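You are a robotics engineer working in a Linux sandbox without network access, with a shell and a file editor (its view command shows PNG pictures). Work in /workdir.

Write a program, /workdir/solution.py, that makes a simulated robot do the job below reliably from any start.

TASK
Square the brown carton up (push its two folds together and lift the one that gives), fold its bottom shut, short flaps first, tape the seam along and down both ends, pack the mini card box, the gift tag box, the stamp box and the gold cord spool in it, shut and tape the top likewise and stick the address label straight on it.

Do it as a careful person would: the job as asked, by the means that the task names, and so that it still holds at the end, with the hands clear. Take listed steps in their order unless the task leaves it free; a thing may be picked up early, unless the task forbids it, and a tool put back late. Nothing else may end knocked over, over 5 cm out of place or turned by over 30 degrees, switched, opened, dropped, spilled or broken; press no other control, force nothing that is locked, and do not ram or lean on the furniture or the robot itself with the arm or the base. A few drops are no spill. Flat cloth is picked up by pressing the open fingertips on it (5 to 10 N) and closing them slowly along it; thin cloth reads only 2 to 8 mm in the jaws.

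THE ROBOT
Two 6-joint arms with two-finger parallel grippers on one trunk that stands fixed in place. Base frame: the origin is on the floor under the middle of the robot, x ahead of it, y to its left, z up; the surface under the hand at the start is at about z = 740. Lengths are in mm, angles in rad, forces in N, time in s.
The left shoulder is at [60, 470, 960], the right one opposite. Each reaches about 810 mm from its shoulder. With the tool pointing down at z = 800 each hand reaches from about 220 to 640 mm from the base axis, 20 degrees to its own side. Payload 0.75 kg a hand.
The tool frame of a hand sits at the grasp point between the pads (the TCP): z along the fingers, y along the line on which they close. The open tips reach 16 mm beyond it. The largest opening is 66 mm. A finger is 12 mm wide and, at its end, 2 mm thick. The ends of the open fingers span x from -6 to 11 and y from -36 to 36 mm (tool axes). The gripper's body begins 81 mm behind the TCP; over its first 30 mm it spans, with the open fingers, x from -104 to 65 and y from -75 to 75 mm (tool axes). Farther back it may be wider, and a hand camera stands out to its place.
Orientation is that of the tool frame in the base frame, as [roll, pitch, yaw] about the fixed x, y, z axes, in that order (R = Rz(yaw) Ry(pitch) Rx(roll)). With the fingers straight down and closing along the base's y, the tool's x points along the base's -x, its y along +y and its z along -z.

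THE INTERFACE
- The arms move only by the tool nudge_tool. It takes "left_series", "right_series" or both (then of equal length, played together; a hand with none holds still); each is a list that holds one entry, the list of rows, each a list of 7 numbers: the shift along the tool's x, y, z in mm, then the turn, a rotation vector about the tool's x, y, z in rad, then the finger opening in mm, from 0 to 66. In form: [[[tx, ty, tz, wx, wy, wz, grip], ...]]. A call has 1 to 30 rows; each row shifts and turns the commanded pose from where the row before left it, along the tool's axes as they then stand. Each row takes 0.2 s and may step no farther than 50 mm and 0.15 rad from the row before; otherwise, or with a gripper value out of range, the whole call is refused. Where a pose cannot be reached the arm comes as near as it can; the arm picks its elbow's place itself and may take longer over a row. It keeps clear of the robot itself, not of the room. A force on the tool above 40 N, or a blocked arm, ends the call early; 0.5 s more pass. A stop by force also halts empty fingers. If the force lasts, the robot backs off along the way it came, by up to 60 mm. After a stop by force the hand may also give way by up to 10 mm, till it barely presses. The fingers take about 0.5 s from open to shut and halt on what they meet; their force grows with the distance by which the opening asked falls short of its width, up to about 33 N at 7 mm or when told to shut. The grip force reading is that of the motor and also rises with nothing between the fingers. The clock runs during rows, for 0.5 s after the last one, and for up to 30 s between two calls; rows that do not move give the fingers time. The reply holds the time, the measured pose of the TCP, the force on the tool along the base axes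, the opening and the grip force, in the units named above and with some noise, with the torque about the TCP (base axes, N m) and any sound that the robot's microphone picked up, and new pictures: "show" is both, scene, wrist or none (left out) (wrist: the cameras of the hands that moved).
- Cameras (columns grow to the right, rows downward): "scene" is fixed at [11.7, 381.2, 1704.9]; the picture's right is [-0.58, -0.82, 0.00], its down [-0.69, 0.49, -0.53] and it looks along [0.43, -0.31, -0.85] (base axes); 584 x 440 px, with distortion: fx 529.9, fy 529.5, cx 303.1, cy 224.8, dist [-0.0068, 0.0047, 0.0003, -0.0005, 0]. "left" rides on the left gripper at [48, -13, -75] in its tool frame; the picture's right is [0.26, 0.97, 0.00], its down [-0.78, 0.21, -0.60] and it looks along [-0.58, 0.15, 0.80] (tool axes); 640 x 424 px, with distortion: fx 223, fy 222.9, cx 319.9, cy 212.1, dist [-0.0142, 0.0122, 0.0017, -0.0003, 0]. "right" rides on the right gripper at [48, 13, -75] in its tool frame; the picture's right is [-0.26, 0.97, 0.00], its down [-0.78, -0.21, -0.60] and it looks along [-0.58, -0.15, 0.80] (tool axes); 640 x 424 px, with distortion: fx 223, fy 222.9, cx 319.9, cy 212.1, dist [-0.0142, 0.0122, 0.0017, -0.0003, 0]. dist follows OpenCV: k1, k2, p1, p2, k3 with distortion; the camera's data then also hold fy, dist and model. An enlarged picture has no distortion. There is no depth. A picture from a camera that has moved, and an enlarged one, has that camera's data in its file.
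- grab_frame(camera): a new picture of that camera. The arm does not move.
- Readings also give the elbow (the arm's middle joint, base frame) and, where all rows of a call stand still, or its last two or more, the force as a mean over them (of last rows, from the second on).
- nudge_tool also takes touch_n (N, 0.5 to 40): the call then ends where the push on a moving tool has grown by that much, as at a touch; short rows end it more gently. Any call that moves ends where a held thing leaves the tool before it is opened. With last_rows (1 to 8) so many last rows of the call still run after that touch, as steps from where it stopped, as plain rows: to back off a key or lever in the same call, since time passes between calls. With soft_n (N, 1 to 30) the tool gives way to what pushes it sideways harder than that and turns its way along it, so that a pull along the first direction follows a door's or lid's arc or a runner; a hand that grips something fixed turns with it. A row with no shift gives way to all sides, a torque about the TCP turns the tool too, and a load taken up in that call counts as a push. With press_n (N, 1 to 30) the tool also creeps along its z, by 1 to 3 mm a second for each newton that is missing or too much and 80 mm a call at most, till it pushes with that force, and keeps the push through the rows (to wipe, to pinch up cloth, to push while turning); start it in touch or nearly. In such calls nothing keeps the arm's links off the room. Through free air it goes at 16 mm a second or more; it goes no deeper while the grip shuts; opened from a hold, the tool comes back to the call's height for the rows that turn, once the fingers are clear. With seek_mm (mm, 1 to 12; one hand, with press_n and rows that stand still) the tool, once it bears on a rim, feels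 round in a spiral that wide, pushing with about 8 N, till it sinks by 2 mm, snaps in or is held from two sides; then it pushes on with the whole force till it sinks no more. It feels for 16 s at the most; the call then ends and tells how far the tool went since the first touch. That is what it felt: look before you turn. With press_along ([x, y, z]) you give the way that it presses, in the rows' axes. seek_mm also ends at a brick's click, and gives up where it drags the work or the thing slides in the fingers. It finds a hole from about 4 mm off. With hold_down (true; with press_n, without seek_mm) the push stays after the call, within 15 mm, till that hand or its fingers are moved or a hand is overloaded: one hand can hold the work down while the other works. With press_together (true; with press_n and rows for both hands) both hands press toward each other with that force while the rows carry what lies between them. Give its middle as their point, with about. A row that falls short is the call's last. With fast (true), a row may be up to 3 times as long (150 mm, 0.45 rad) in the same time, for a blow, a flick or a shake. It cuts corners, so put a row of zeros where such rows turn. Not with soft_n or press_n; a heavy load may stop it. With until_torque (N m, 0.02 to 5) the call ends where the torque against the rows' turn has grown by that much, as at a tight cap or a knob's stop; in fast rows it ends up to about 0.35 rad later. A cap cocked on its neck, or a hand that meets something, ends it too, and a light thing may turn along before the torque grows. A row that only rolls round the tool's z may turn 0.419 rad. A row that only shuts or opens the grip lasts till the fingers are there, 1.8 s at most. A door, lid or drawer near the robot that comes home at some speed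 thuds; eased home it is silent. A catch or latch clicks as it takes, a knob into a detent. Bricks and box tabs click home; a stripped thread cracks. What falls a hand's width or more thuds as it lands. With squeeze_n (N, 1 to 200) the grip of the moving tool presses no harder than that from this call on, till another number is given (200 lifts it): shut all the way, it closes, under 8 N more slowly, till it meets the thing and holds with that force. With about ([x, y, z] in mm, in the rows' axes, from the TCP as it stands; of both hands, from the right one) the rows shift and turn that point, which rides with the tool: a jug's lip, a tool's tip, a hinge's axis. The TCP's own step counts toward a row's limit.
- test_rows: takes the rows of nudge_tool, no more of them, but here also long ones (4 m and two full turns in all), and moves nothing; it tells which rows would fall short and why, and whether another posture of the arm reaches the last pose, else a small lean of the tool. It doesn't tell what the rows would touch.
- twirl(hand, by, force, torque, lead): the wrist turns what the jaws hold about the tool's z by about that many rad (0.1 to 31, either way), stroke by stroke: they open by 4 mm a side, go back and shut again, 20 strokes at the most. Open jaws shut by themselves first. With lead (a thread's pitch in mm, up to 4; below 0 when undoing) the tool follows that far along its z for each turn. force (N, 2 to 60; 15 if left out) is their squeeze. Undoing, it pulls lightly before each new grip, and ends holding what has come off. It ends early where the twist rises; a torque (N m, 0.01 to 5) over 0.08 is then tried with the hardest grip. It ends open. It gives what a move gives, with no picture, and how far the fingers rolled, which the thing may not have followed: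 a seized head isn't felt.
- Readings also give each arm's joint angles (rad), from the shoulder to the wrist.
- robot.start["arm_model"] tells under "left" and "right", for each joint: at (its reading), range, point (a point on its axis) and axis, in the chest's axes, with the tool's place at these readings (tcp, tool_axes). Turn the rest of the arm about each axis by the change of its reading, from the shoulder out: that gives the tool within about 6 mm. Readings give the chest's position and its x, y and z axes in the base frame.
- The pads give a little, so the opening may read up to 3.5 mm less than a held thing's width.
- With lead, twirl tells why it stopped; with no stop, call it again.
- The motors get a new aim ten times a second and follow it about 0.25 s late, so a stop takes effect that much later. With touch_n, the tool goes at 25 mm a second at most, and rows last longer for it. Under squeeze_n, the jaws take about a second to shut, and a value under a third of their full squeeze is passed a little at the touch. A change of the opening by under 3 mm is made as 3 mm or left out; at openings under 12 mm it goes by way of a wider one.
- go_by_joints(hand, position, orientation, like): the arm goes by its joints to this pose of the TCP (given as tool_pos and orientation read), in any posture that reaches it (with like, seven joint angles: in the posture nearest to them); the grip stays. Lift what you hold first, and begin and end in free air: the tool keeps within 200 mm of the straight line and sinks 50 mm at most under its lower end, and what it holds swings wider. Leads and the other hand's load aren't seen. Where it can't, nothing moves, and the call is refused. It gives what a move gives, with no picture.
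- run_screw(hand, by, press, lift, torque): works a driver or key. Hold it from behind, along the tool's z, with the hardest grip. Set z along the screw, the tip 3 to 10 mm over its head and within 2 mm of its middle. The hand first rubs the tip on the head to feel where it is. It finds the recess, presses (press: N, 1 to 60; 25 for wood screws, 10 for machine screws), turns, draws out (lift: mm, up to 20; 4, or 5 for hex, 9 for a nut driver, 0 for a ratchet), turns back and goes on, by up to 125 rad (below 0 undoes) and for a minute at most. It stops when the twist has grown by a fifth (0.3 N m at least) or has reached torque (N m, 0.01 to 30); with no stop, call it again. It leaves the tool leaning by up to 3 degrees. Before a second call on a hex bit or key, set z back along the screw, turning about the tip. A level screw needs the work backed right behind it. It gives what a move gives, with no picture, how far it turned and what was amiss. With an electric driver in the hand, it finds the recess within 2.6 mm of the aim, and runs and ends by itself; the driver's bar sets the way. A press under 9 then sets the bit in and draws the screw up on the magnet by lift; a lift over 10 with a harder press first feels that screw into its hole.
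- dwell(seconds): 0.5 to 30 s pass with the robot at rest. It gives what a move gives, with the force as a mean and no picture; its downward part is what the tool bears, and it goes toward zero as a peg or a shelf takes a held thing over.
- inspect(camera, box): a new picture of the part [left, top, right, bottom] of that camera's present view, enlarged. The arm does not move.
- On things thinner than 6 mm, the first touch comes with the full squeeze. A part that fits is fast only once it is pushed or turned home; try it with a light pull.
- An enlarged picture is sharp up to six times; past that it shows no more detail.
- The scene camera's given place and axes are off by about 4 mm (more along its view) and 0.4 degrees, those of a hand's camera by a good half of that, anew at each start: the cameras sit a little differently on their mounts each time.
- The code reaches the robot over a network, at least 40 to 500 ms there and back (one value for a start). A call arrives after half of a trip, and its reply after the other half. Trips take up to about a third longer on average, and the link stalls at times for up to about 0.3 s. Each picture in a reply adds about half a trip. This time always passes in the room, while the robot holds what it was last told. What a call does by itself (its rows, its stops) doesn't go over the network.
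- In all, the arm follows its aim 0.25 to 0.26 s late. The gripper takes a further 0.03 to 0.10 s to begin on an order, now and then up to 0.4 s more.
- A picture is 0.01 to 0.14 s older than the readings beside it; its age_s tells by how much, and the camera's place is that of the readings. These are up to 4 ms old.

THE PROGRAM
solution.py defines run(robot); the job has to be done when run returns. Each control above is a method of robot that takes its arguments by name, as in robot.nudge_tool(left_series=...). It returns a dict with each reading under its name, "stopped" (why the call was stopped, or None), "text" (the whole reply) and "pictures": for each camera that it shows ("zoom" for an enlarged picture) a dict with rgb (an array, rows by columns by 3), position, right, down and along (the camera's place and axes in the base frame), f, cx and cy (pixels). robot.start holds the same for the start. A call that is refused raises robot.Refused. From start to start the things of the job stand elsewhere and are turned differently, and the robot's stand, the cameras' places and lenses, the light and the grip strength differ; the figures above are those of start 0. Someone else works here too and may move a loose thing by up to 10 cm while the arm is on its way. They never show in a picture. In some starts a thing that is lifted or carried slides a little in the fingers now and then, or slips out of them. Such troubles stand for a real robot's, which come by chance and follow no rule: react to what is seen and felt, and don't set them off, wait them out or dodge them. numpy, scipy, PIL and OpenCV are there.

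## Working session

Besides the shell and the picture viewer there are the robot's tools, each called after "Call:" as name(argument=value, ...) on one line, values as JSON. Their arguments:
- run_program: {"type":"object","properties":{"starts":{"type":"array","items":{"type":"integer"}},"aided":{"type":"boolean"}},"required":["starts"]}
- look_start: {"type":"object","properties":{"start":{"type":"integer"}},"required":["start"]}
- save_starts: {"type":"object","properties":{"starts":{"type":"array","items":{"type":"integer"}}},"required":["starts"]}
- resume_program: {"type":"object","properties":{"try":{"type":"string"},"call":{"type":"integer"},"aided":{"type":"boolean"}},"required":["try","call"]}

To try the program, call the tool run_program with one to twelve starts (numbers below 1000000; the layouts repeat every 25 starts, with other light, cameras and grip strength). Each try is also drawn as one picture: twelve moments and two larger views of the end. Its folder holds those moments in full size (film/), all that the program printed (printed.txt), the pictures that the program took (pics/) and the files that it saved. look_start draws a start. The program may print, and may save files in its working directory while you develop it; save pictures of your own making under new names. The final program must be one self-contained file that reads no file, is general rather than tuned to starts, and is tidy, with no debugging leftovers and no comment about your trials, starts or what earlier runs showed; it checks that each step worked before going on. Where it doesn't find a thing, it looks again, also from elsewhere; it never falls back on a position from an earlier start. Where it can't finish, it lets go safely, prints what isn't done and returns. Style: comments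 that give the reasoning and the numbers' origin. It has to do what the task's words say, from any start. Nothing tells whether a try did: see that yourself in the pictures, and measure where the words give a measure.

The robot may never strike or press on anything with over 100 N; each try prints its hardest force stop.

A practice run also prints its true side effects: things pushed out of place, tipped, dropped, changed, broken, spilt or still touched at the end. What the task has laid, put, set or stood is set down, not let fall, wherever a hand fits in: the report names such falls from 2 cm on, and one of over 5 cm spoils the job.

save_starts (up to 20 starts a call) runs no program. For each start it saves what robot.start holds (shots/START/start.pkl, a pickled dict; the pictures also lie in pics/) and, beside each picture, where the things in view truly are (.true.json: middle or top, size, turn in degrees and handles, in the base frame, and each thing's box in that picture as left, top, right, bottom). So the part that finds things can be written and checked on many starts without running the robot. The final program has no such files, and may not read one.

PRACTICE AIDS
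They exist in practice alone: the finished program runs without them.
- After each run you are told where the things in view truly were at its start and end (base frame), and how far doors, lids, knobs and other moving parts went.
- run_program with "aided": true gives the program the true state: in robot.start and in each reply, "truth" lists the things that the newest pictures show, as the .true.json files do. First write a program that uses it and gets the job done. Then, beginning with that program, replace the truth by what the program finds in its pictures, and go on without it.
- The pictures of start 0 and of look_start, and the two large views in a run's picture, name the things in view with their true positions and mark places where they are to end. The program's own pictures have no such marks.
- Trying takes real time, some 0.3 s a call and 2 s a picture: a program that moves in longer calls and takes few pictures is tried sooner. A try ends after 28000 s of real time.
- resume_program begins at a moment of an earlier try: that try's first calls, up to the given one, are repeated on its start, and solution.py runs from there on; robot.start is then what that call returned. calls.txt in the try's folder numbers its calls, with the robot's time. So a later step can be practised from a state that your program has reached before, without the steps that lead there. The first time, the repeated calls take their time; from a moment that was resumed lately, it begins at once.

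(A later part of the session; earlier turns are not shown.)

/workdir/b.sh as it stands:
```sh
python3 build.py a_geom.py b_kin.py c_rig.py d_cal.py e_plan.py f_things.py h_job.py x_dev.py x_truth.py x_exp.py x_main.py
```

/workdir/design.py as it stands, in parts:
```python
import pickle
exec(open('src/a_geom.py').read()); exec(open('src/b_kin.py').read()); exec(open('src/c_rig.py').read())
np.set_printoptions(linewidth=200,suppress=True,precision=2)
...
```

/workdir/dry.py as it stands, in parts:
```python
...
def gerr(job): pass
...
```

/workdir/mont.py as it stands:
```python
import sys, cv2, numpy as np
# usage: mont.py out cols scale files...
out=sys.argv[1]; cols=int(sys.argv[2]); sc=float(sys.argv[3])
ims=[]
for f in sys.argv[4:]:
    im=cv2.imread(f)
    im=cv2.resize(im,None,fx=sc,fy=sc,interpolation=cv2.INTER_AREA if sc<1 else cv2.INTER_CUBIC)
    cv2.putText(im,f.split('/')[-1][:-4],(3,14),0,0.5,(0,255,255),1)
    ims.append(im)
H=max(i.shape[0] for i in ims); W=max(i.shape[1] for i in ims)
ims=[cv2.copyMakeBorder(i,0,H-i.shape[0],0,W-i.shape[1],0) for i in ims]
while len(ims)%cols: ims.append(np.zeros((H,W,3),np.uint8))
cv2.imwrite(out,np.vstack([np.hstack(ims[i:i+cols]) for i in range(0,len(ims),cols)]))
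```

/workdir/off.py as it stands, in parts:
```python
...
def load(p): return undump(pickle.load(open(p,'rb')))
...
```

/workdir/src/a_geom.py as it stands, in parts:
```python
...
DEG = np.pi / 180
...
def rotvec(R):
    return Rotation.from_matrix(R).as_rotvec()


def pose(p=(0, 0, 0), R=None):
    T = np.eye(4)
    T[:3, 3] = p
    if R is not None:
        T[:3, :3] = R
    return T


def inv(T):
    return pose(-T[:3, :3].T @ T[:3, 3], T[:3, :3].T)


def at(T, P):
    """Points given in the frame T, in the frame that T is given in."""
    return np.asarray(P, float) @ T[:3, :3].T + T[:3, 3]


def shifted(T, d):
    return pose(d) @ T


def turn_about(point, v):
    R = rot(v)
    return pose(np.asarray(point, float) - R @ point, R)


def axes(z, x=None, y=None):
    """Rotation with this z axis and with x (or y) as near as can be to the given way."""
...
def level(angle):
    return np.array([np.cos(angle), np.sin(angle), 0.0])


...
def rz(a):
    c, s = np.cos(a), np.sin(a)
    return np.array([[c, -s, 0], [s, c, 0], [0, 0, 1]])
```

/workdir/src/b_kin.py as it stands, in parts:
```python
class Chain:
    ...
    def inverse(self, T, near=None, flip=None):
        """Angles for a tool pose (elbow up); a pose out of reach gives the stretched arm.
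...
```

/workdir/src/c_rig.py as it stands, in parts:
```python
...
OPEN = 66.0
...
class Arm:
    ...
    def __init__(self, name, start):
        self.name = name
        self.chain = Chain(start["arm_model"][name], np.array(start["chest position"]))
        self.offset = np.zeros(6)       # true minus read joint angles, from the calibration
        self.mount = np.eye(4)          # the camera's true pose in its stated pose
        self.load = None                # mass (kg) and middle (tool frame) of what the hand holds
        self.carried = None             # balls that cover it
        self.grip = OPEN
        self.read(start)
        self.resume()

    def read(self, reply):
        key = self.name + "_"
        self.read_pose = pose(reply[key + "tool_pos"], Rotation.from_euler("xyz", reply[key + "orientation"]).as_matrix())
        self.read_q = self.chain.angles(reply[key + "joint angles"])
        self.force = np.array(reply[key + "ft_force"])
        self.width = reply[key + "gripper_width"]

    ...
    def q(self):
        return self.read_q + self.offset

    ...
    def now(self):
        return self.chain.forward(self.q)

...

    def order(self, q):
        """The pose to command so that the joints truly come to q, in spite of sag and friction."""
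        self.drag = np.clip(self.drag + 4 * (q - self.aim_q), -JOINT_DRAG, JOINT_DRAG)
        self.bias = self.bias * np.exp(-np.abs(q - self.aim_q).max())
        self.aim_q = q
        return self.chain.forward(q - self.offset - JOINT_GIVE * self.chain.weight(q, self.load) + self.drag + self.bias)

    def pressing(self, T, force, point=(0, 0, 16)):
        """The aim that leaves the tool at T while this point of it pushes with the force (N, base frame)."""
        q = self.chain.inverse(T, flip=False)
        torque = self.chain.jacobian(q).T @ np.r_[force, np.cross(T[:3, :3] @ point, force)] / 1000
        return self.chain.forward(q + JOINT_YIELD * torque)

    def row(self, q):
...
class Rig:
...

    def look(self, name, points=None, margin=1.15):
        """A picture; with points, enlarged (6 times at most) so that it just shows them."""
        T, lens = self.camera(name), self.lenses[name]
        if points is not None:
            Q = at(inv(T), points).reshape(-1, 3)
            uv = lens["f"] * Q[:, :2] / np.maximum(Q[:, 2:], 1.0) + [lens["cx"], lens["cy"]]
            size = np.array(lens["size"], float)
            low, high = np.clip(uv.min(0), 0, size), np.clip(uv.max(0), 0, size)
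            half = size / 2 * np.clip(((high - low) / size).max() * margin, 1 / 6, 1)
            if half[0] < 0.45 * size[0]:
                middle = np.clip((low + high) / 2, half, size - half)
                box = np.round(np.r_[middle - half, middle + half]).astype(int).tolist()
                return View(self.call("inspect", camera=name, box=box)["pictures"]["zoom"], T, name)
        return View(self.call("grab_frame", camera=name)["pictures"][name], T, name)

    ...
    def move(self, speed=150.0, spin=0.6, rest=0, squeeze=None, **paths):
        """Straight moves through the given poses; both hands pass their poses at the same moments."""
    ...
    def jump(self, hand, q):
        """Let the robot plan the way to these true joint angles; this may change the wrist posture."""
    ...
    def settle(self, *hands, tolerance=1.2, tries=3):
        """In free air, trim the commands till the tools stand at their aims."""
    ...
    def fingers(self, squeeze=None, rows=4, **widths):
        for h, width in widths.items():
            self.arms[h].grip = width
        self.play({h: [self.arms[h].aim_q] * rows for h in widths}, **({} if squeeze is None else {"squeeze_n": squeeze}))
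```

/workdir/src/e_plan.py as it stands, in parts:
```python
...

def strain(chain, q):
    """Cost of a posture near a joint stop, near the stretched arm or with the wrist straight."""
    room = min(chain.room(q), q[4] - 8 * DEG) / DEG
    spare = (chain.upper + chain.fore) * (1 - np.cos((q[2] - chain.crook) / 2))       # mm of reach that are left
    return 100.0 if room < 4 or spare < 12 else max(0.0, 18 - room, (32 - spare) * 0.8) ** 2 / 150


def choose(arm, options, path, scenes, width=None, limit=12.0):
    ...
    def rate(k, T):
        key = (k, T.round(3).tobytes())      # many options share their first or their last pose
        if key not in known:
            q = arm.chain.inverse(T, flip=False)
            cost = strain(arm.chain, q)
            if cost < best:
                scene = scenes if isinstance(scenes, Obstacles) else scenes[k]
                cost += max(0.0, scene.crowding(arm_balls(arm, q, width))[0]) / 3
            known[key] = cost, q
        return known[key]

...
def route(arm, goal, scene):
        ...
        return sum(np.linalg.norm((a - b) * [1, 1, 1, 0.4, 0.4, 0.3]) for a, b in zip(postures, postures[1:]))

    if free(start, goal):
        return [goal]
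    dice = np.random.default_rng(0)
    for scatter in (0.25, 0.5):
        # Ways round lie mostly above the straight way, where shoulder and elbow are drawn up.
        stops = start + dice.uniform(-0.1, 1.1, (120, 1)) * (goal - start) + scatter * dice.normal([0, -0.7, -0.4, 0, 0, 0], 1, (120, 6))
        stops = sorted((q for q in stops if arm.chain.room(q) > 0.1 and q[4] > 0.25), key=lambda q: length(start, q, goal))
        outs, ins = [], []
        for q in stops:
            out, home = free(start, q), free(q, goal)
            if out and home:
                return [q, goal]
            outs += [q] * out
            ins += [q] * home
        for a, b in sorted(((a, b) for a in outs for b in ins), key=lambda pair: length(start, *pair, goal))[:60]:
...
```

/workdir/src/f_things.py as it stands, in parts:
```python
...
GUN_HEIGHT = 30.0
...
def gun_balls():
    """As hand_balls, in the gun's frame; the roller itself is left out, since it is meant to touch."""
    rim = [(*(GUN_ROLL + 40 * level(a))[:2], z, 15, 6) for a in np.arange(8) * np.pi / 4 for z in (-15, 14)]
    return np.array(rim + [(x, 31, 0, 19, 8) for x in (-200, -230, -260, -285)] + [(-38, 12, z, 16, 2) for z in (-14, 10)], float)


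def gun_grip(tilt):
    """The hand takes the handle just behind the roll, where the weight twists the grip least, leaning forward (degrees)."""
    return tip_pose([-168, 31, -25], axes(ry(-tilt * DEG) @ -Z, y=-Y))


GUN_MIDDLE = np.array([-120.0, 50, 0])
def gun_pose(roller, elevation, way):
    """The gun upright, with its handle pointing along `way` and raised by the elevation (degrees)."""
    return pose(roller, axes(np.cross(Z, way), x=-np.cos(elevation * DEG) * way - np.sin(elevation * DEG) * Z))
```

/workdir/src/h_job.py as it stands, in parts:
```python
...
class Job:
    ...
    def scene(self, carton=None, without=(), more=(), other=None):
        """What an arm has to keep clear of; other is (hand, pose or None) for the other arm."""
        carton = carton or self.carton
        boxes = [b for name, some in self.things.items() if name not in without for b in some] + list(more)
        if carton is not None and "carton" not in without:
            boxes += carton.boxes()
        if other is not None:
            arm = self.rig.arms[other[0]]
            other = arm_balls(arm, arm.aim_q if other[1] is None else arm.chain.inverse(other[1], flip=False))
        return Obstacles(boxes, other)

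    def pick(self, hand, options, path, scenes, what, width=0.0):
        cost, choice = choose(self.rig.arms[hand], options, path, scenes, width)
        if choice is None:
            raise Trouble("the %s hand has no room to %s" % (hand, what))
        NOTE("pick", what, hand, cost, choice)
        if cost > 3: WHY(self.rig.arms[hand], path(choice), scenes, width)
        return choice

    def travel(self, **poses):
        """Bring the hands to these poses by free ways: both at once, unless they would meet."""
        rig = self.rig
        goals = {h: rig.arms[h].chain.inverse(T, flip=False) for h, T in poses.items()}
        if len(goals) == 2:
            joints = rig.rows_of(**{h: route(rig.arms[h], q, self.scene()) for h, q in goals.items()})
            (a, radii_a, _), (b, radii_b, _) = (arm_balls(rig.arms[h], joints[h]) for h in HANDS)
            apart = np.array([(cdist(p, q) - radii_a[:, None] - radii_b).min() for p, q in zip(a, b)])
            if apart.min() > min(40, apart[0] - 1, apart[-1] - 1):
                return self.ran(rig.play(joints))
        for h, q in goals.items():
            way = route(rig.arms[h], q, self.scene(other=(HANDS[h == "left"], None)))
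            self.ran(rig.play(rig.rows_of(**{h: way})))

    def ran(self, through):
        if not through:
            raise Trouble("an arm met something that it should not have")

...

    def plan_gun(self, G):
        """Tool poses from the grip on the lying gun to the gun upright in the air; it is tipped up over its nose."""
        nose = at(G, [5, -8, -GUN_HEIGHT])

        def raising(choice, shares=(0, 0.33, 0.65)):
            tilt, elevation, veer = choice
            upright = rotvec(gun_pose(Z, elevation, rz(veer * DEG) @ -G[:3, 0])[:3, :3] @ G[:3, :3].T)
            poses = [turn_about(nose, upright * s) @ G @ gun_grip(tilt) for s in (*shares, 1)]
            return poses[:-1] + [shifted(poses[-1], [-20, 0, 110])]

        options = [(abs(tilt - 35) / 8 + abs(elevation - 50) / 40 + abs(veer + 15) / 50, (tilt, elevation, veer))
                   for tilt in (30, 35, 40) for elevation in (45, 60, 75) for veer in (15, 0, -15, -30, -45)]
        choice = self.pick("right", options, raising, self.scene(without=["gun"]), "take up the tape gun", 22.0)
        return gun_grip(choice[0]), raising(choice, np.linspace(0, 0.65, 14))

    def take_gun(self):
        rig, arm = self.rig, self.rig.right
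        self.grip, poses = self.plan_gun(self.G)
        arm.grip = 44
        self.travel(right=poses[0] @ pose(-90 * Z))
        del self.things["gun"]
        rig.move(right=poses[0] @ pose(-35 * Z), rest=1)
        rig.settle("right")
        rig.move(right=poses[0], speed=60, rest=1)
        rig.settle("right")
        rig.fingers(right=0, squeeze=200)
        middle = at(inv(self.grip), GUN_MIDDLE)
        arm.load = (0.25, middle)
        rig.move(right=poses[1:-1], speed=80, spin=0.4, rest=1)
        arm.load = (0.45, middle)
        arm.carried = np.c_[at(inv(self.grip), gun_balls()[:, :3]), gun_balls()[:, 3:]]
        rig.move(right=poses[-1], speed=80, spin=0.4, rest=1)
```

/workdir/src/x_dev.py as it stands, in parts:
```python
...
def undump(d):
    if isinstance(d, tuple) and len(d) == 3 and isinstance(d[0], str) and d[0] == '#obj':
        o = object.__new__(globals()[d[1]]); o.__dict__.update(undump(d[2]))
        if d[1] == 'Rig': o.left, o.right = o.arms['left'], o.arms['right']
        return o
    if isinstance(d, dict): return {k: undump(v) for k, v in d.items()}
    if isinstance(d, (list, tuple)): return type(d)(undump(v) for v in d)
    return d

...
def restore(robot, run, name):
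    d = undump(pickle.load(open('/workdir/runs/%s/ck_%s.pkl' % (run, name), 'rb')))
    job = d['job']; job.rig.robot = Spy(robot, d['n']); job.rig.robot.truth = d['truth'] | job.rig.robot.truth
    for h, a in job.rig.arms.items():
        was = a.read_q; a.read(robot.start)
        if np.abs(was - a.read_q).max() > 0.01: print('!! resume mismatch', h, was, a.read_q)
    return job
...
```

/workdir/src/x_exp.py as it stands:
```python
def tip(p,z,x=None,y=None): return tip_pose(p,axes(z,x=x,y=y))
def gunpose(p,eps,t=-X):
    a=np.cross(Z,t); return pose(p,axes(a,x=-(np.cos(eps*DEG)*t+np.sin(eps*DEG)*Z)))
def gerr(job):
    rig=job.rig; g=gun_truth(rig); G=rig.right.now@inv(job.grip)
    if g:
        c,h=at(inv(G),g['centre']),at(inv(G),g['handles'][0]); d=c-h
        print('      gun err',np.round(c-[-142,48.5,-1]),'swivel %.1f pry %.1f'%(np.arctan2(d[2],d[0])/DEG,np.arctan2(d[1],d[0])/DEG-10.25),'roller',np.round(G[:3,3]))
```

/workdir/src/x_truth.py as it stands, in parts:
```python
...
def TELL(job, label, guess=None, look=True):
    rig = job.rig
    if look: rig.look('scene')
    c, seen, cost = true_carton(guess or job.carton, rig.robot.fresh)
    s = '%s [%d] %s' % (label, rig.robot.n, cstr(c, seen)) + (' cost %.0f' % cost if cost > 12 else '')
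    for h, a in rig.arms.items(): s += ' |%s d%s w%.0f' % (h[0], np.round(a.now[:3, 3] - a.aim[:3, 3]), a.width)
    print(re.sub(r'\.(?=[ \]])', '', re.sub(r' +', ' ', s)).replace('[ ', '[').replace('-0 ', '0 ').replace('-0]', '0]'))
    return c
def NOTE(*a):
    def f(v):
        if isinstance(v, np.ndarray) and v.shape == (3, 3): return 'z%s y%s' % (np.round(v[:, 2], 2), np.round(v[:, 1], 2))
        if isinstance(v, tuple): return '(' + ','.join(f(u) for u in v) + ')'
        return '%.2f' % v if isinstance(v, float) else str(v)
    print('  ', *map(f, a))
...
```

```bash
cd /workdir && python3 - <<'E'
import re
def sub(p,a,b,n=1):
    s=open(p).read(); assert s.count(a)>=1,(p,a); open(p,'w').write(s.replace(a,b))
sub('src/c_rig.py','''    def order(self, q):''','''    def solve(self, T):
        """Angles for a tool pose, with the wrist bent the way that it is now."""
        return self.chain.inverse(T, flip=self.flipped)

    def order(self, q):''')
sub('src/c_rig.py',"q = self.chain.inverse(T, flip=False)\n        torque","q = self.solve(T)\n        torque")
sub('src/c_rig.py',"        self.grip = OPEN\n","        self.flipped = False            # whether the wrist is bent backward\n        self.grip = OPEN\n")
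sub('src/e_plan.py','''def strain(chain, q):''','''def strain(arm, q):''')
sub('src/e_plan.py','''    room = min(chain.room(q), q[4] - 8 * DEG) / DEG''','''    chain = arm.chain
    room = min(chain.room(q), chain.room(q - arm.offset), abs(q[4]) - 8 * DEG) / DEG''')
sub('src/e_plan.py','''q = arm.chain.inverse(T, flip=False)
            cost = strain(arm.chain, q)''','''q = arm.solve(T)
            cost = strain(arm, q)''')
sub('src/e_plan.py',"q[4] > 0.25)","q[4] * np.sign(goal[4]) > 0.25)")
sub('src/h_job.py',"arm.chain.inverse(other[1], flip=False)","arm.solve(other[1])")
sub('src/h_job.py',"rig.arms[h].chain.inverse(T, flip=False)","rig.arms[h].solve(T)")
sub('src/x_truth.py',"arm.chain.inverse(T, flip=False)","arm.solve(T)")
sub('src/x_truth.py',"strain(arm.chain, q)","strain(arm, q)")
sub('src/f_things.py',"[-168, 31, -25]","[-189 + 0.7 * tilt, 31, -25]")
sub('src/x_dev.py',"        if d[1] == 'Rig':","        if d[1] == 'Arm': o.__dict__.setdefault('flipped', False)\n        if d[1] == 'Rig':")
p='src/h_job.py'; s=open(p).read()
a=s.index("    def plan_gun(self, G):")
s=s[:a]+'''    def plan_gun(self, G):
        """The grip, and tool poses from the lying gun to the gun upright in the air; it is tipped up over its nose."""
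        nose = at(G, [5, -8, -GUN_HEIGHT])

        def raising(choice, shares=(0.33, 0.65)):
            tilt, lean, elevation, veer = choice
            upright = rotvec(gun_pose(Z, elevation, rz(veer * DEG) @ -G[:3, 0])[:3, :3] @ G[:3, :3].T)
            poses = [turn_about(nose, upright * s) @ G @ gun_grip(tilt) for s in (*shares, 1)]
            return [G @ turn_about([0, 31, -10], lean * DEG * X) @ gun_grip(tilt)] + poses[:-1] + [shifted(poses[-1], [-20, 0, 110])]

        options = [(abs(tilt) / 15 + lean / 5 + abs(elevation - 45) / 40 + abs(veer + 15) / 50, (tilt, lean, elevation, veer))
                   for tilt in (0, -5, -10) for lean in range(2, 15) for elevation in (45, 60) for veer in (0, -15, -30)]
        choice = self.pick("right", options, raising, self.scene(without=["gun"]), "take up the tape gun", 22.0)
        return gun_grip(choice[0]), raising(choice, np.linspace(0.02 * choice[1], 0.65, 10))

    def bend_wrist(self, flipped):
        """High above the table, let the right wrist go over to its other posture."""
        arm = self.rig.right
        T = pose([400, -380, 1080], axes([0.2, 0.5, -0.8], y=-Y if arm.flipped else Y))
        self.travel(right=T)
        arm.flipped = flipped
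        self.ran(self.rig.jump("right", arm.solve(T @ pose(R=rz(np.pi)))))

    def take_gun(self):
        rig, arm = self.rig, self.rig.right
        arm.grip = 44
        self.bend_wrist(True)
        self.grip, poses = self.plan_gun(self.G)
        self.travel(right=poses[0] @ pose(-90 * Z))
        del self.things["gun"]
        rig.move(right=poses[0] @ pose(-35 * Z), rest=1)
        rig.settle("right")
        rig.move(right=poses[0], speed=60, rest=1)
        rig.settle("right")
        rig.fingers(right=0, squeeze=200)
        TELL(self, "gripped"); gerr(self)
        middle = at(inv(self.grip), GUN_MIDDLE)
        arm.load = (0.25, middle)
        rig.move(right=poses[1:-1], speed=80, spin=0.4, rest=1)
        TELL(self, "tipped"); gerr(self)
        arm.load = (0.45, middle)
        arm.carried = np.c_[at(inv(self.grip), gun_balls()[:, :3]), gun_balls()[:, 3:]]
        rig.move(right=poses[-1], speed=80, spin=0.4, rest=1)
'''
open(p,'w').write(s)
sub('fake.py',"    def look(self","    def jump(self, h, q): a = self.arms[h]; print('  jump', np.round(a.aim_q / DEG), np.round(q / DEG)); a.aim_q = q; a.read_q = q - a.offset; return True\n    def look(self")
E
sh b.sh && python3 dry.py
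cat > t3.py <<'E'
exec(open('/workdir/fake.py').read())
job=load('/workdir/runs/036_start10/ck_long.pkl')['job']; arm=job.rig.right; c=arm.chain
def margin(Q):
    Q=np.array(Q)
    return min((Q-c.limit[:,0]).min()/DEG,(c.limit[:,1]-Q).min()/DEG,np.abs(Q[:,4]).min()/DEG,(606*(1-np.cos((Q[:,2]-c.crook)/2))).min())
e0=100
way=np.array([(140,2,e0),(125,54,e0-5),(121,63,85),(113,66,70),(80,66,45),(0,66,35),(-113,66,35),(-125,54,30),(-125,2,30),(-125,2,65)],float)
way=np.array([a+(b-a)*s for a,b in zip(way,way[1:]) for s in (0,.5)]+[way[-1]])
for tilt in (-10,-5,0,5):
    H=gun_grip(tilt); row=[]
    for x,y,psi in ((429,-9,-38),(435,-40,-40),(440,-60,-45),(420,-20,-35),(420,20,-30),(420,-60,-50),(420,-80,-30),(420,-60,-20),(420,-80,-10)):
        d=level(psi*DEG)
        Q=[c.inverse(gunpose(np.array([x,y,870.5+z])+s*d,e,-d)@H,flip=True) for s,z,e in way]
        row.append('%3d'%margin(Q))
    print(tilt,*row)
d=level(-38*DEG);print(np.round([c.inverse(gunpose(np.array([429,-9,870.5+z])+s*d,e,-d)@gun_grip(0),flip=True)/DEG for s,z,e in way[::2]]))
E
python3 t3.py
```

```text
dict_keys(['table', 'stand', 'leaflet', 'tray', 'feeder', 'gun'])
   z[ 0.51 -0.39 -0.77] y[0.61 0.79 0.  ] [-58.  21.  94.  27.  29. -40.]
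   miss [ -5.99  13.1  -30.34]
ck held rows 55
  jump [ -3. -11. 105.  33.  76. -12.] [  -3.  -11.  105. -147.  -76.  -12.]
   pick take up the tape gun right 4.00 (0,7,45,-15)
       #0 short 3 ball[ -8 62 -86] at[ 468 -435 839] strain 1.1[ 11 34 102 -170 -43 4]
ck near rows 178
ck top rows 255
cpu 0.1
-10  32  35  33  36  32  30  39  29  21
-5  31  33  33  34  32  29  40  31  22
0  24  26  25  26  25  25  35  32  22
5  17  19  18  19  18  17  27  32  22
[[  24.   27.   92.  -47.  -39.   50.]
 [  28.   20.   92.  -50.  -32.   51.]
 [  32.   17.   94.  -45.  -28.   37.]
 [  40.   14.   98.  -29.  -25.    7.]
 [  56.   15.  103.    8.  -28.  -52.]
 [  70.   20.  100.   33.  -35.  -83.]
 [  83.   28.   86.   56.  -39. -104.]
 [  86.   33.   84.   56.  -42. -108.]
 [  86.   38.   86.   50.  -46. -100.]
 [  75.   24.   97.   40.  -38.  -58.]]
```

Call:
resume_program(try="036_start10", call=176, aided=true)

```text
start 10: the program ran to its end; ended at 394 s after 46 calls; force stops 0; side effects: swap gun is still touched; swap back bottom is still touched; swap front bottom is still touched; picture: runs/037_start10/film.png
truly, at the start (base frame, mm): brown carton middle [498.0, 40.0, 742.0], turned -90.0 degrees; mini card box middle [588.0, 295.0, 761.0], turned -88.0 degrees; brown carton inside top [453.0, 40.0, 823.0], turned -90.0 degrees; gift tag box middle [498.0, 290.0, 758.0], turned -93.0 degrees; stamp box middle [410.0, 338.0, 759.0], turned -86.0 degrees; gold cord spool middle [410.0, 243.0, 761.0], turned 90.0 degrees; address label middle [447.0, -495.0, 815.0], turned -90.0 degrees; goods tray middle [498.0, 295.0, 745.0], turned -90.0 degrees; brown carton back bottom flap middle [407.0, -120.0, 751.0], turned to 0.0 degrees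 (shut 90.0, open 0.0); brown carton right bottom flap middle [411.0, -150.0, 745.0], turned to -0.0 degrees (shut 90.0, open 0.0); brown carton front bottom flap middle [407.0, 40.0, 742.0], turned to 0.0 degrees (shut 90.0, open 0.0); brown carton left bottom flap middle [411.0, 70.0, 748.0], turned to 0.0 degrees (shut 90.0, open 0.0); brown carton back wall middle [498.0, -120.0, 751.0], turned to 178.0 degrees (shut 90.0, open 0.0); brown carton right wall middle [498.0, -150.0, 745.0], turned to 2.0 degrees (shut 90.0, open 0.0); brown carton left wall middle [498.0, 70.0, 748.0], turned to 2.0 degrees (shut 90.0, open 0.0); brown carton back top flap middle [589.0, -120.0, 751.0], turned to 0.0 degrees (shut 90.0, open 0.0)
truly, at the end (base frame, mm): brown carton middle [386.0, -91.0, 871.0], turned -36.0 degrees; mini card box middle [588.0, 295.0, 761.0], turned -88.0 degrees; brown carton inside top [433.0, -25.0, 916.0], turned -36.0 degrees; gift tag box middle [498.0, 290.0, 758.0], turned -93.0 degrees; stamp box middle [410.0, 338.0, 759.0], turned -86.0 degrees; gold cord spool middle [410.0, 243.0, 761.0], turned 90.0 degrees; address label middle [447.0, -495.0, 815.0], turned -90.0 degrees; brown carton left bottom flap middle [373.0, 20.0, 918.0], turned to 90.0 degrees (shut 90.0, open 0.0); brown carton back bottom flap middle [452.0, 13.0, 922.0], turned to 90.3 degrees (shut 90.0, open 0.0); brown carton front bottom flap middle [409.0, -58.0, 922.0], turned to 90.3 degrees (shut 90.0, open 0.0); red tape gun middle [480.0, -41.0, 1068.0], turned -25.0 degrees; brown carton left wall middle [339.0, 42.0, 871.0], turned to 92.2 degrees (shut 90.0, open 0.0); brown carton right bottom flap middle [487.0, -65.0, 918.0], turned to 90.0 degrees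 (shut 90.0, open 0.0); brown carton left top flap middle [340.0, 42.0, 784.0], turned to -0.0 degrees (shut 90.0, open 0.0); brown carton right wall middle [522.0, -88.0, 871.0], turned to 92.2 degrees (shut 90.0, open 0.0); brown carton front top flap middle [388.0, -88.0, 780.0], turned to 5.0 degrees (shut 90.0, open 0.0)
truly, parts that move: brown carton back bottom flap turns from 90 (shut) to 0 (open) degrees: 0 at the start, -1.2 to 90.3 on the way, 90.3 at the end; brown carton right bottom flap turns from 90 (shut) to 0 (open) degrees: -0 at the start, -0 to 142.8 on the way, 90 at the end; brown carton front bottom flap turns from 90 (shut) to 0 (open) degrees: 0 at the start, -8.4 to 90.3 on the way, 90.3 at the end; brown carton left bottom flap turns from 90 (shut) to 0 (open) degrees: 0 at the start, -1.2 to 148.6 on the way, 90 at the end; brown carton back wall turns from 90 (shut) to 0 (open) degrees: 178 at the start, 87.7 to 178 on the way, 87.8 at the end; brown carton right wall turns from 90 (shut) to 0 (open) degrees: 2 at the start, 2 to 92.3 on the way, 92.2 at the end; brown carton left wall turns from 90 (shut) to 0 (open) degrees: 2 at the start, 2 to 92.3 on the way, 92.2 at the end; brown carton back top flap turns from 90 (shut) to 0 (open) degrees: 0 at the start, -4.1 to 1.2 on the way, -3.5 at the end
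77] y[ 0.58  0.81 -0.  ] [-59.  23.  91.  29.  32. -44.]
fork [182] K[433 -19 871] hd -36 up[0 0 57] skew 92 F0[90,90,90,90] F1[?,?,0,2] |l d[11 -1 31] w36 |r d[-3 6 10] w0
right off [184] K[431 -22 871] hd -36 up[0 0 57] skew 92 F0[90,90,90,90] F1[?,-3,0,?] |l d[9 -4 30] w36 |r d[0 0 0] w0
   miss [ 3.42  8.94 -0.75]
== checkpoint held at call 184, t=342.3
   pick take up the tape gun right 4.00 (0,7,45,-15)
       #0 short 3 ball[ -8 62 -86] at[ 468 -435 839] strain 1.1[ 11 34 102 -170 -43 4]
gripped [193] K[431 -22 871] hd -36 up[0 0 57] skew 92 F0[90,90,90,90] F1[?,?,0,?] |l d[9 -4 30] w36 |r d[-1 0 -1] w22
      gun err [ 0. -0. -1.] swivel -1.4 pry 0.5 roller [ 664. -394.  766.]
tipped [195] K[431 -22 871] hd -36 up[0 0 57] skew 92 F0[90,90,90,90] F1[?,?,0,?] |l d[8 -5 30] w36 |r d[0 1 -1] w22
      gun err [ 0. -2. -2.] swivel -2.8 pry 0.4 roller [ 669. -422.  763.]
gun [197] K[431 -22 871] hd -36 up[0 0 57] skew 92 F0[90,90,90,90] F1[?,?,0,?] |l d[8 -5 30] w36 |r d[0 1 -2] w22
      gun err [-1. -3. -2.] swivel -4.2 pry 0.1 roller [ 643. -429.  856.]
near [203] K[431 -22 871] hd -36 up[0 0 57] skew 92 F0[90,90,90,90] F1[?,?,0,?] |l d[8 -5 30] w36 |r d[0 -1 2] w22
      gun err [ 7. -3. -2.] swivel -6.0 pry 1.6 roller [538. -93. 877.]
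== checkpoint near at call 203, t=377.1
press [206] K[431 -22 871] hd -36 up[0 0 57] skew 92 F0[90,90,90,90] F1[?,?,0,?] |l d[8 -5 30] w36 |r d[9 -13 5] w24
      gun err [ 5.  5. -4.] swivel -7.6 pry 10.3 roller [518. -73. 883.]
s125 z30 [209] K[431 -23 871] hd -36 up[0 0 57] skew 92 F0[90,90,90,90] F1[?,?,0,?] |l d[8 -5 30] w36 |r d[8 -11 0] w24
      gun err [ 5.  6. -4.] swivel -8.4 pry 11.1 roller [515. -72. 904.]
s125 z54 [212] K[431 -23 871] hd -36 up[0 0 57] skew 92 F0[90,90,90,90] F1[?,?,0,?] |l d[8 -5 30] w36 |r d[8 -9 -2] w24
      gun err [ 5.  7. -5.] swivel -8.0 pry 11.8 roller [514. -70. 927.]
s121 z63 [215] K[431 -23 871] hd -36 up[0 0 57] skew 92 F0[90,90,90,90] F1[?,?,0,?] |l d[8 -5 30] w36 |r d[3 -4 -1] w24
      gun err [ 4.  6. -5.] swivel -8.1 pry 11.6 roller [510. -71. 927.]
s110 z66 [218] K[431 -23 871] hd -36 up[0 0 57] skew 92 F0[90,90,90,90] F1[?,?,0,?] |l d[8 -5 30] w36 |r d[4 -4 -2] w22
      gun err [ 7.  3. -7.] swivel -10.6 pry 6.2 roller [515. -87. 919.]
s70 z66 [221] K[430 -23 871] hd -35 up[0 0 57] skew 92 F0[90,90,90,90] F1[?,?,0,?] |l d[8 -5 30] w36 |r d[15 -14 6] w24
      gun err [  7.   8. -10.] swivel -11.9 pry 10.7 roller [493. -71. 925.]
== checkpoint top at call 222, t=393.7
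```

```bash
cd /workdir && ls runs/037_start10/pics/*.png | tr '\n' ' '; python3 mont.py v/m.png 3 0.8 runs/037_start10/pics/*zoom.png
```

```text
runs/037_start10/pics/212_zoom.png runs/037_start10/pics/216_scene.png runs/037_start10/pics/219_scene.png runs/037_start10/pics/221_scene.png runs/037_start10/pics/231_scene.png runs/037_start10/pics/233_scene.png runs/037_start10/pics/235_scene.png runs/037_start10/pics/241_scene.png runs/037_start10/pics/242_zoom.png runs/037_start10/pics/244_scene.png runs/037_start10/pics/245_zoom.png runs/037_start10/pics/247_scene.png runs/037_start10/pics/248_zoom.png runs/037_start10/pics/250_scene.png runs/037_start10/pics/251_zoom.png runs/037_start10/pics/253_scene.png runs/037_start10/pics/254_zoom.png runs/037_start10/pics/256_scene.png runs/037_start10/pics/257_zoom.png runs/037_start10/pics/259_scene.png runs/037_start10/pics/260_zoom.png 
```

View /workdir/v/m.png

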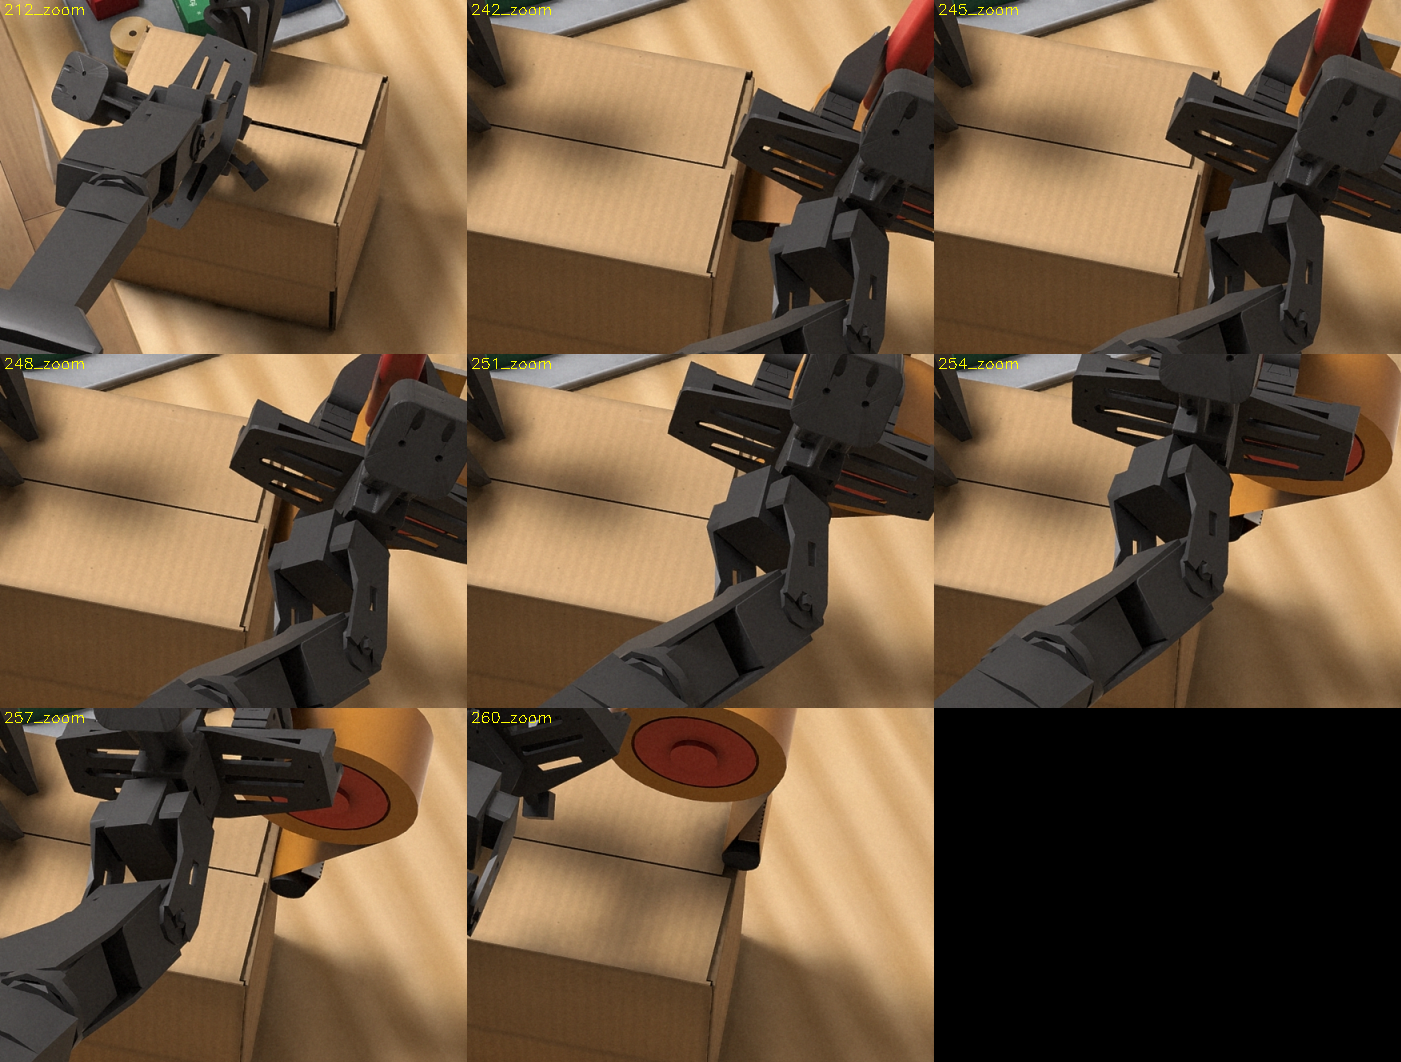

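```bash
cd /workdir && ls runs/037_start10/film; python3 -c "
from PIL import Image
im=Image.open('runs/037_start10/film.png'); print(im.size)"
```

```text
00_214s.png
01_238s.png
02_268s.png
03_301s.png
04_335s.png
05_340s.png
06_361s.png
07_369s.png
08_380s.png
09_385s.png
10_390s.png
11_394s.png
(1280, 1000)
```

View /workdir/runs/037_start10/film.png

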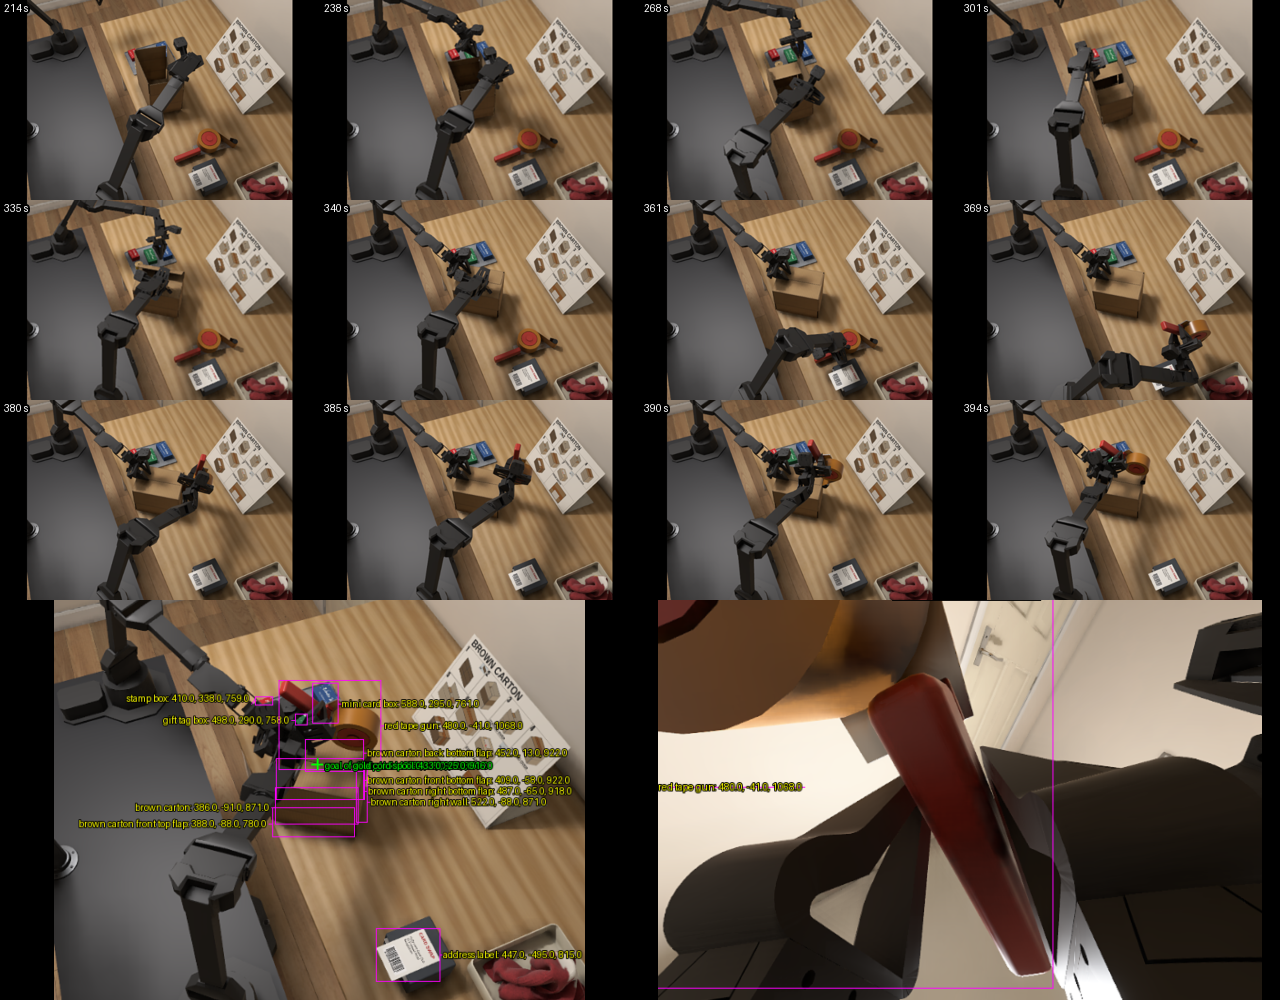

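```bash
cd /workdir
cat > src/x_main.py <<'E'
def run(robot):
    job=restore(robot,'037_start10','top'); rig=job.rig; L,R=rig.left,rig.right
    c=job.carton; T=c.T; far=T[:3,0]*np.sign(T[0,0]); side=np.cross(Z,far); K=T[:3,3]
    gp=lambda s,z,e: gun_pose(K+s*far+z*Z,e,-far)@job.grip
    zoom=lambda: rig.look('scene',[K+90*far+60*Z+d for d in (-60,60)])
    pt=at(inv(job.grip),[0,0,0])
    for s,z,e,f in ((90,80,70,-0*Z),(80,66,75,-5*Z),(60,66,75,-10*Z),(40,66,75,-12*Z),(40,110,60,-0*Z)):
        rig.move(right=R.pressing(gp(s,z,e),f,pt),speed=40,rest=2); TELL(job,'s%d z%d'%(s,z)); gerr(job); NOTE(R.force); zoom()
    print(rig.robot.fresh.keys())
E
sh b.sh
```

```text
(no output)
```

Call:
resume_program(try="037_start10", call=222, aided=true)

```text
start 10: the program ran to its end; ended at 408 s after 15 calls; force stops 0; side effects: swap gun is still touched; swap back bottom is still touched; swap front bottom is still touched; picture: runs/038_start10/film.png
truly, at the start (base frame, mm): brown carton middle [498.0, 40.0, 742.0], turned -90.0 degrees; mini card box middle [588.0, 295.0, 761.0], turned -88.0 degrees; brown carton inside top [453.0, 40.0, 823.0], turned -90.0 degrees; gift tag box middle [498.0, 290.0, 758.0], turned -93.0 degrees; stamp box middle [410.0, 338.0, 759.0], turned -86.0 degrees; gold cord spool middle [410.0, 243.0, 761.0], turned 90.0 degrees; address label middle [447.0, -495.0, 815.0], turned -90.0 degrees; goods tray middle [498.0, 295.0, 745.0], turned -90.0 degrees; brown carton back bottom flap middle [407.0, -120.0, 751.0], turned to 0.0 degrees (shut 90.0, open 0.0); brown carton right bottom flap middle [411.0, -150.0, 745.0], turned to -0.0 degrees (shut 90.0, open 0.0); brown carton front bottom flap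 middle [407.0, 40.0, 742.0], turned to 0.0 degrees (shut 90.0, open 0.0); brown carton left bottom flap middle [411.0, 70.0, 748.0], turned to 0.0 degrees (shut 90.0, open 0.0); brown carton back wall middle [498.0, -120.0, 751.0], turned to 178.0 degrees (shut 90.0, open 0.0); brown carton right wall middle [498.0, -150.0, 745.0], turned to 2.0 degrees (shut 90.0, open 0.0); brown carton left wall middle [498.0, 70.0, 748.0], turned to 2.0 degrees (shut 90.0, open 0.0); brown carton back top flap middle [589.0, -120.0, 751.0], turned to 0.0 degrees (shut 90.0, open 0.0)
truly, at the end (base frame, mm): brown carton middle [385.0, -91.0, 871.0], turned -36.0 degrees; brown carton inside top [433.0, -25.0, 916.0], turned -36.0 degrees; gift tag box middle [498.0, 290.0, 758.0], turned -93.0 degrees; address label middle [447.0, -495.0, 815.0], turned -90.0 degrees; brown carton back bottom flap middle [452.0, 12.0, 922.0], turned to 90.3 degrees (shut 90.0, open 0.0); brown carton front bottom flap middle [409.0, -58.0, 922.0], turned to 90.3 degrees (shut 90.0, open 0.0); red tape gun middle [454.0, -16.0, 1113.0], turned -5.0 degrees; brown carton back wall middle [475.0, 46.0, 871.0], turned to 87.8 degrees (shut 90.0, open 0.0); brown carton right bottom flap middle [487.0, -66.0, 918.0], turned to 90.0 degrees (shut 90.0, open 0.0); brown carton left top flap middle [339.0, 42.0, 784.0], turned to -0.0 degrees (shut 90.0, open 0.0); brown carton right wall middle [522.0, -88.0, 871.0], turned to 92.2 degrees (shut 90.0, open 0.0); brown carton front top flap middle [388.0, -88.0, 780.0], turned to 5.0 degrees (shut 90.0, open 0.0); brown carton right top flap middle [521.0, -88.0, 784.0], turned to 0.0 degrees (shut 90.0, open 0.0); goods tray middle [498.0, 295.0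, 745.0], turned -90.0 degrees
truly, parts that move: brown carton back bottom flap turns from 90 (shut) to 0 (open) degrees: 0 at the start, 0 to 90.3 on the way, 90.3 at the end; brown carton right bottom flap turns from 90 (shut) to 0 (open) degrees: -0 at the start, -0 to 90 on the way, 90 at the end; brown carton front bottom flap turns from 90 (shut) to 0 (open) degrees: 0 at the start, 0 to 90.3 on the way, 90.3 at the end; brown carton left bottom flap turns from 90 (shut) to 0 (open) degrees: 0 at the start, 0 to 90.1 on the way, 90.1 at the end; brown carton back wall turns from 90 (shut) to 0 (open) degrees: 178 at the start, 87.7 to 178 on the way, 87.8 at the end; brown carton right wall turns from 90 (shut) to 0 (open) degrees: 2 at the start, 2 to 92.3 on the way, 92.2 at the end; brown carton left wall turns from 90 (shut) to 0 (open) degrees: 2 at the start, 2 to 2 on the way, 2 at the end; brown carton back top flap turns from 90 (shut) to 0 (open) degrees: 0 at the start, 0 to 0 on the way, 0 at the end
s90 z80 [224] K[430 -23 871] hd -36 up[0 0 57] skew 92 F0[90,90,90,90] F1[0,?,?,5] |l d[8 -5 30] w36 |r d[0 1 -5] w22
      gun err [ 9. -3. -9.] swivel -12.1 pry 1.8 roller [503. -74. 946.]
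   [ 0.7  1.2 -9.6]
s80 z66 [227] K[430 -23 871] hd -36 up[0 0 57] skew 92 F0[90,90,90,90] F1[0,?,?,5] |l d[8 -5 30] w36 |r d[0 -2 21] w22
      gun err [  9.  -2. -10.] swivel -12.7 pry 1.7 roller [500. -69. 944.]
   [-0.9  0.7  6.4]
s60 z66 [230] K[430 -23 871] hd -36 up[0 0 57] skew 92 F0[90,90,90,90] F1[0,?,?,5] |l d[8 -5 30] w36 |r d[2 -5 34] w22
      gun err [ 10.  -0. -11.] swivel -14.1 pry 3.1 roller [487. -64. 944.]
   [3.9 1.5 8.5]
s40 z66 [233] K[430 -23 871] hd -36 up[0 0 57] skew 92 F0[90,90,90,90] F1[0,?,?,5] |l d[8 -5 30] w36 |r d[1 -5 39] w22
      gun err [ 10.  -1. -14.] swivel -16.5 pry 3.1 roller [469. -53. 943.]
   [4.1 1.  7.7]
s40 z110 [236] K[430 -23 871] hd -36 up[0 0 57] skew 92 F0[90,90,?,90] F1[0,?,0,5] |l d[8 -5 30] w36 |r d[2 2 -6] w22
      gun err [ 10.  -1. -15.] swivel -17.2 pry 2.2 roller [464. -44. 975.]
   [  1.8  -0.4 -10.5]
dict_keys(['brown carton', 'brown carton inside', 'gift tag box', 'address label', 'brown carton back bottom flap', 'brown carton front bottom flap', 'red tape gun', 'brown carton back wall', 'brown carton right bottom flap', 'brown carton left top flap', 'brown carton right wall', 'brown carton front top flap', 'brown carton right top flap', 'goods tray'])
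```

```bash
cd /workdir && python3 mont.py v/m.png 3 0.8 runs/038_start10/pics/*zoom.png $(ls runs/038_start10/film/* | tail -1)
```

```text
(no output)
```

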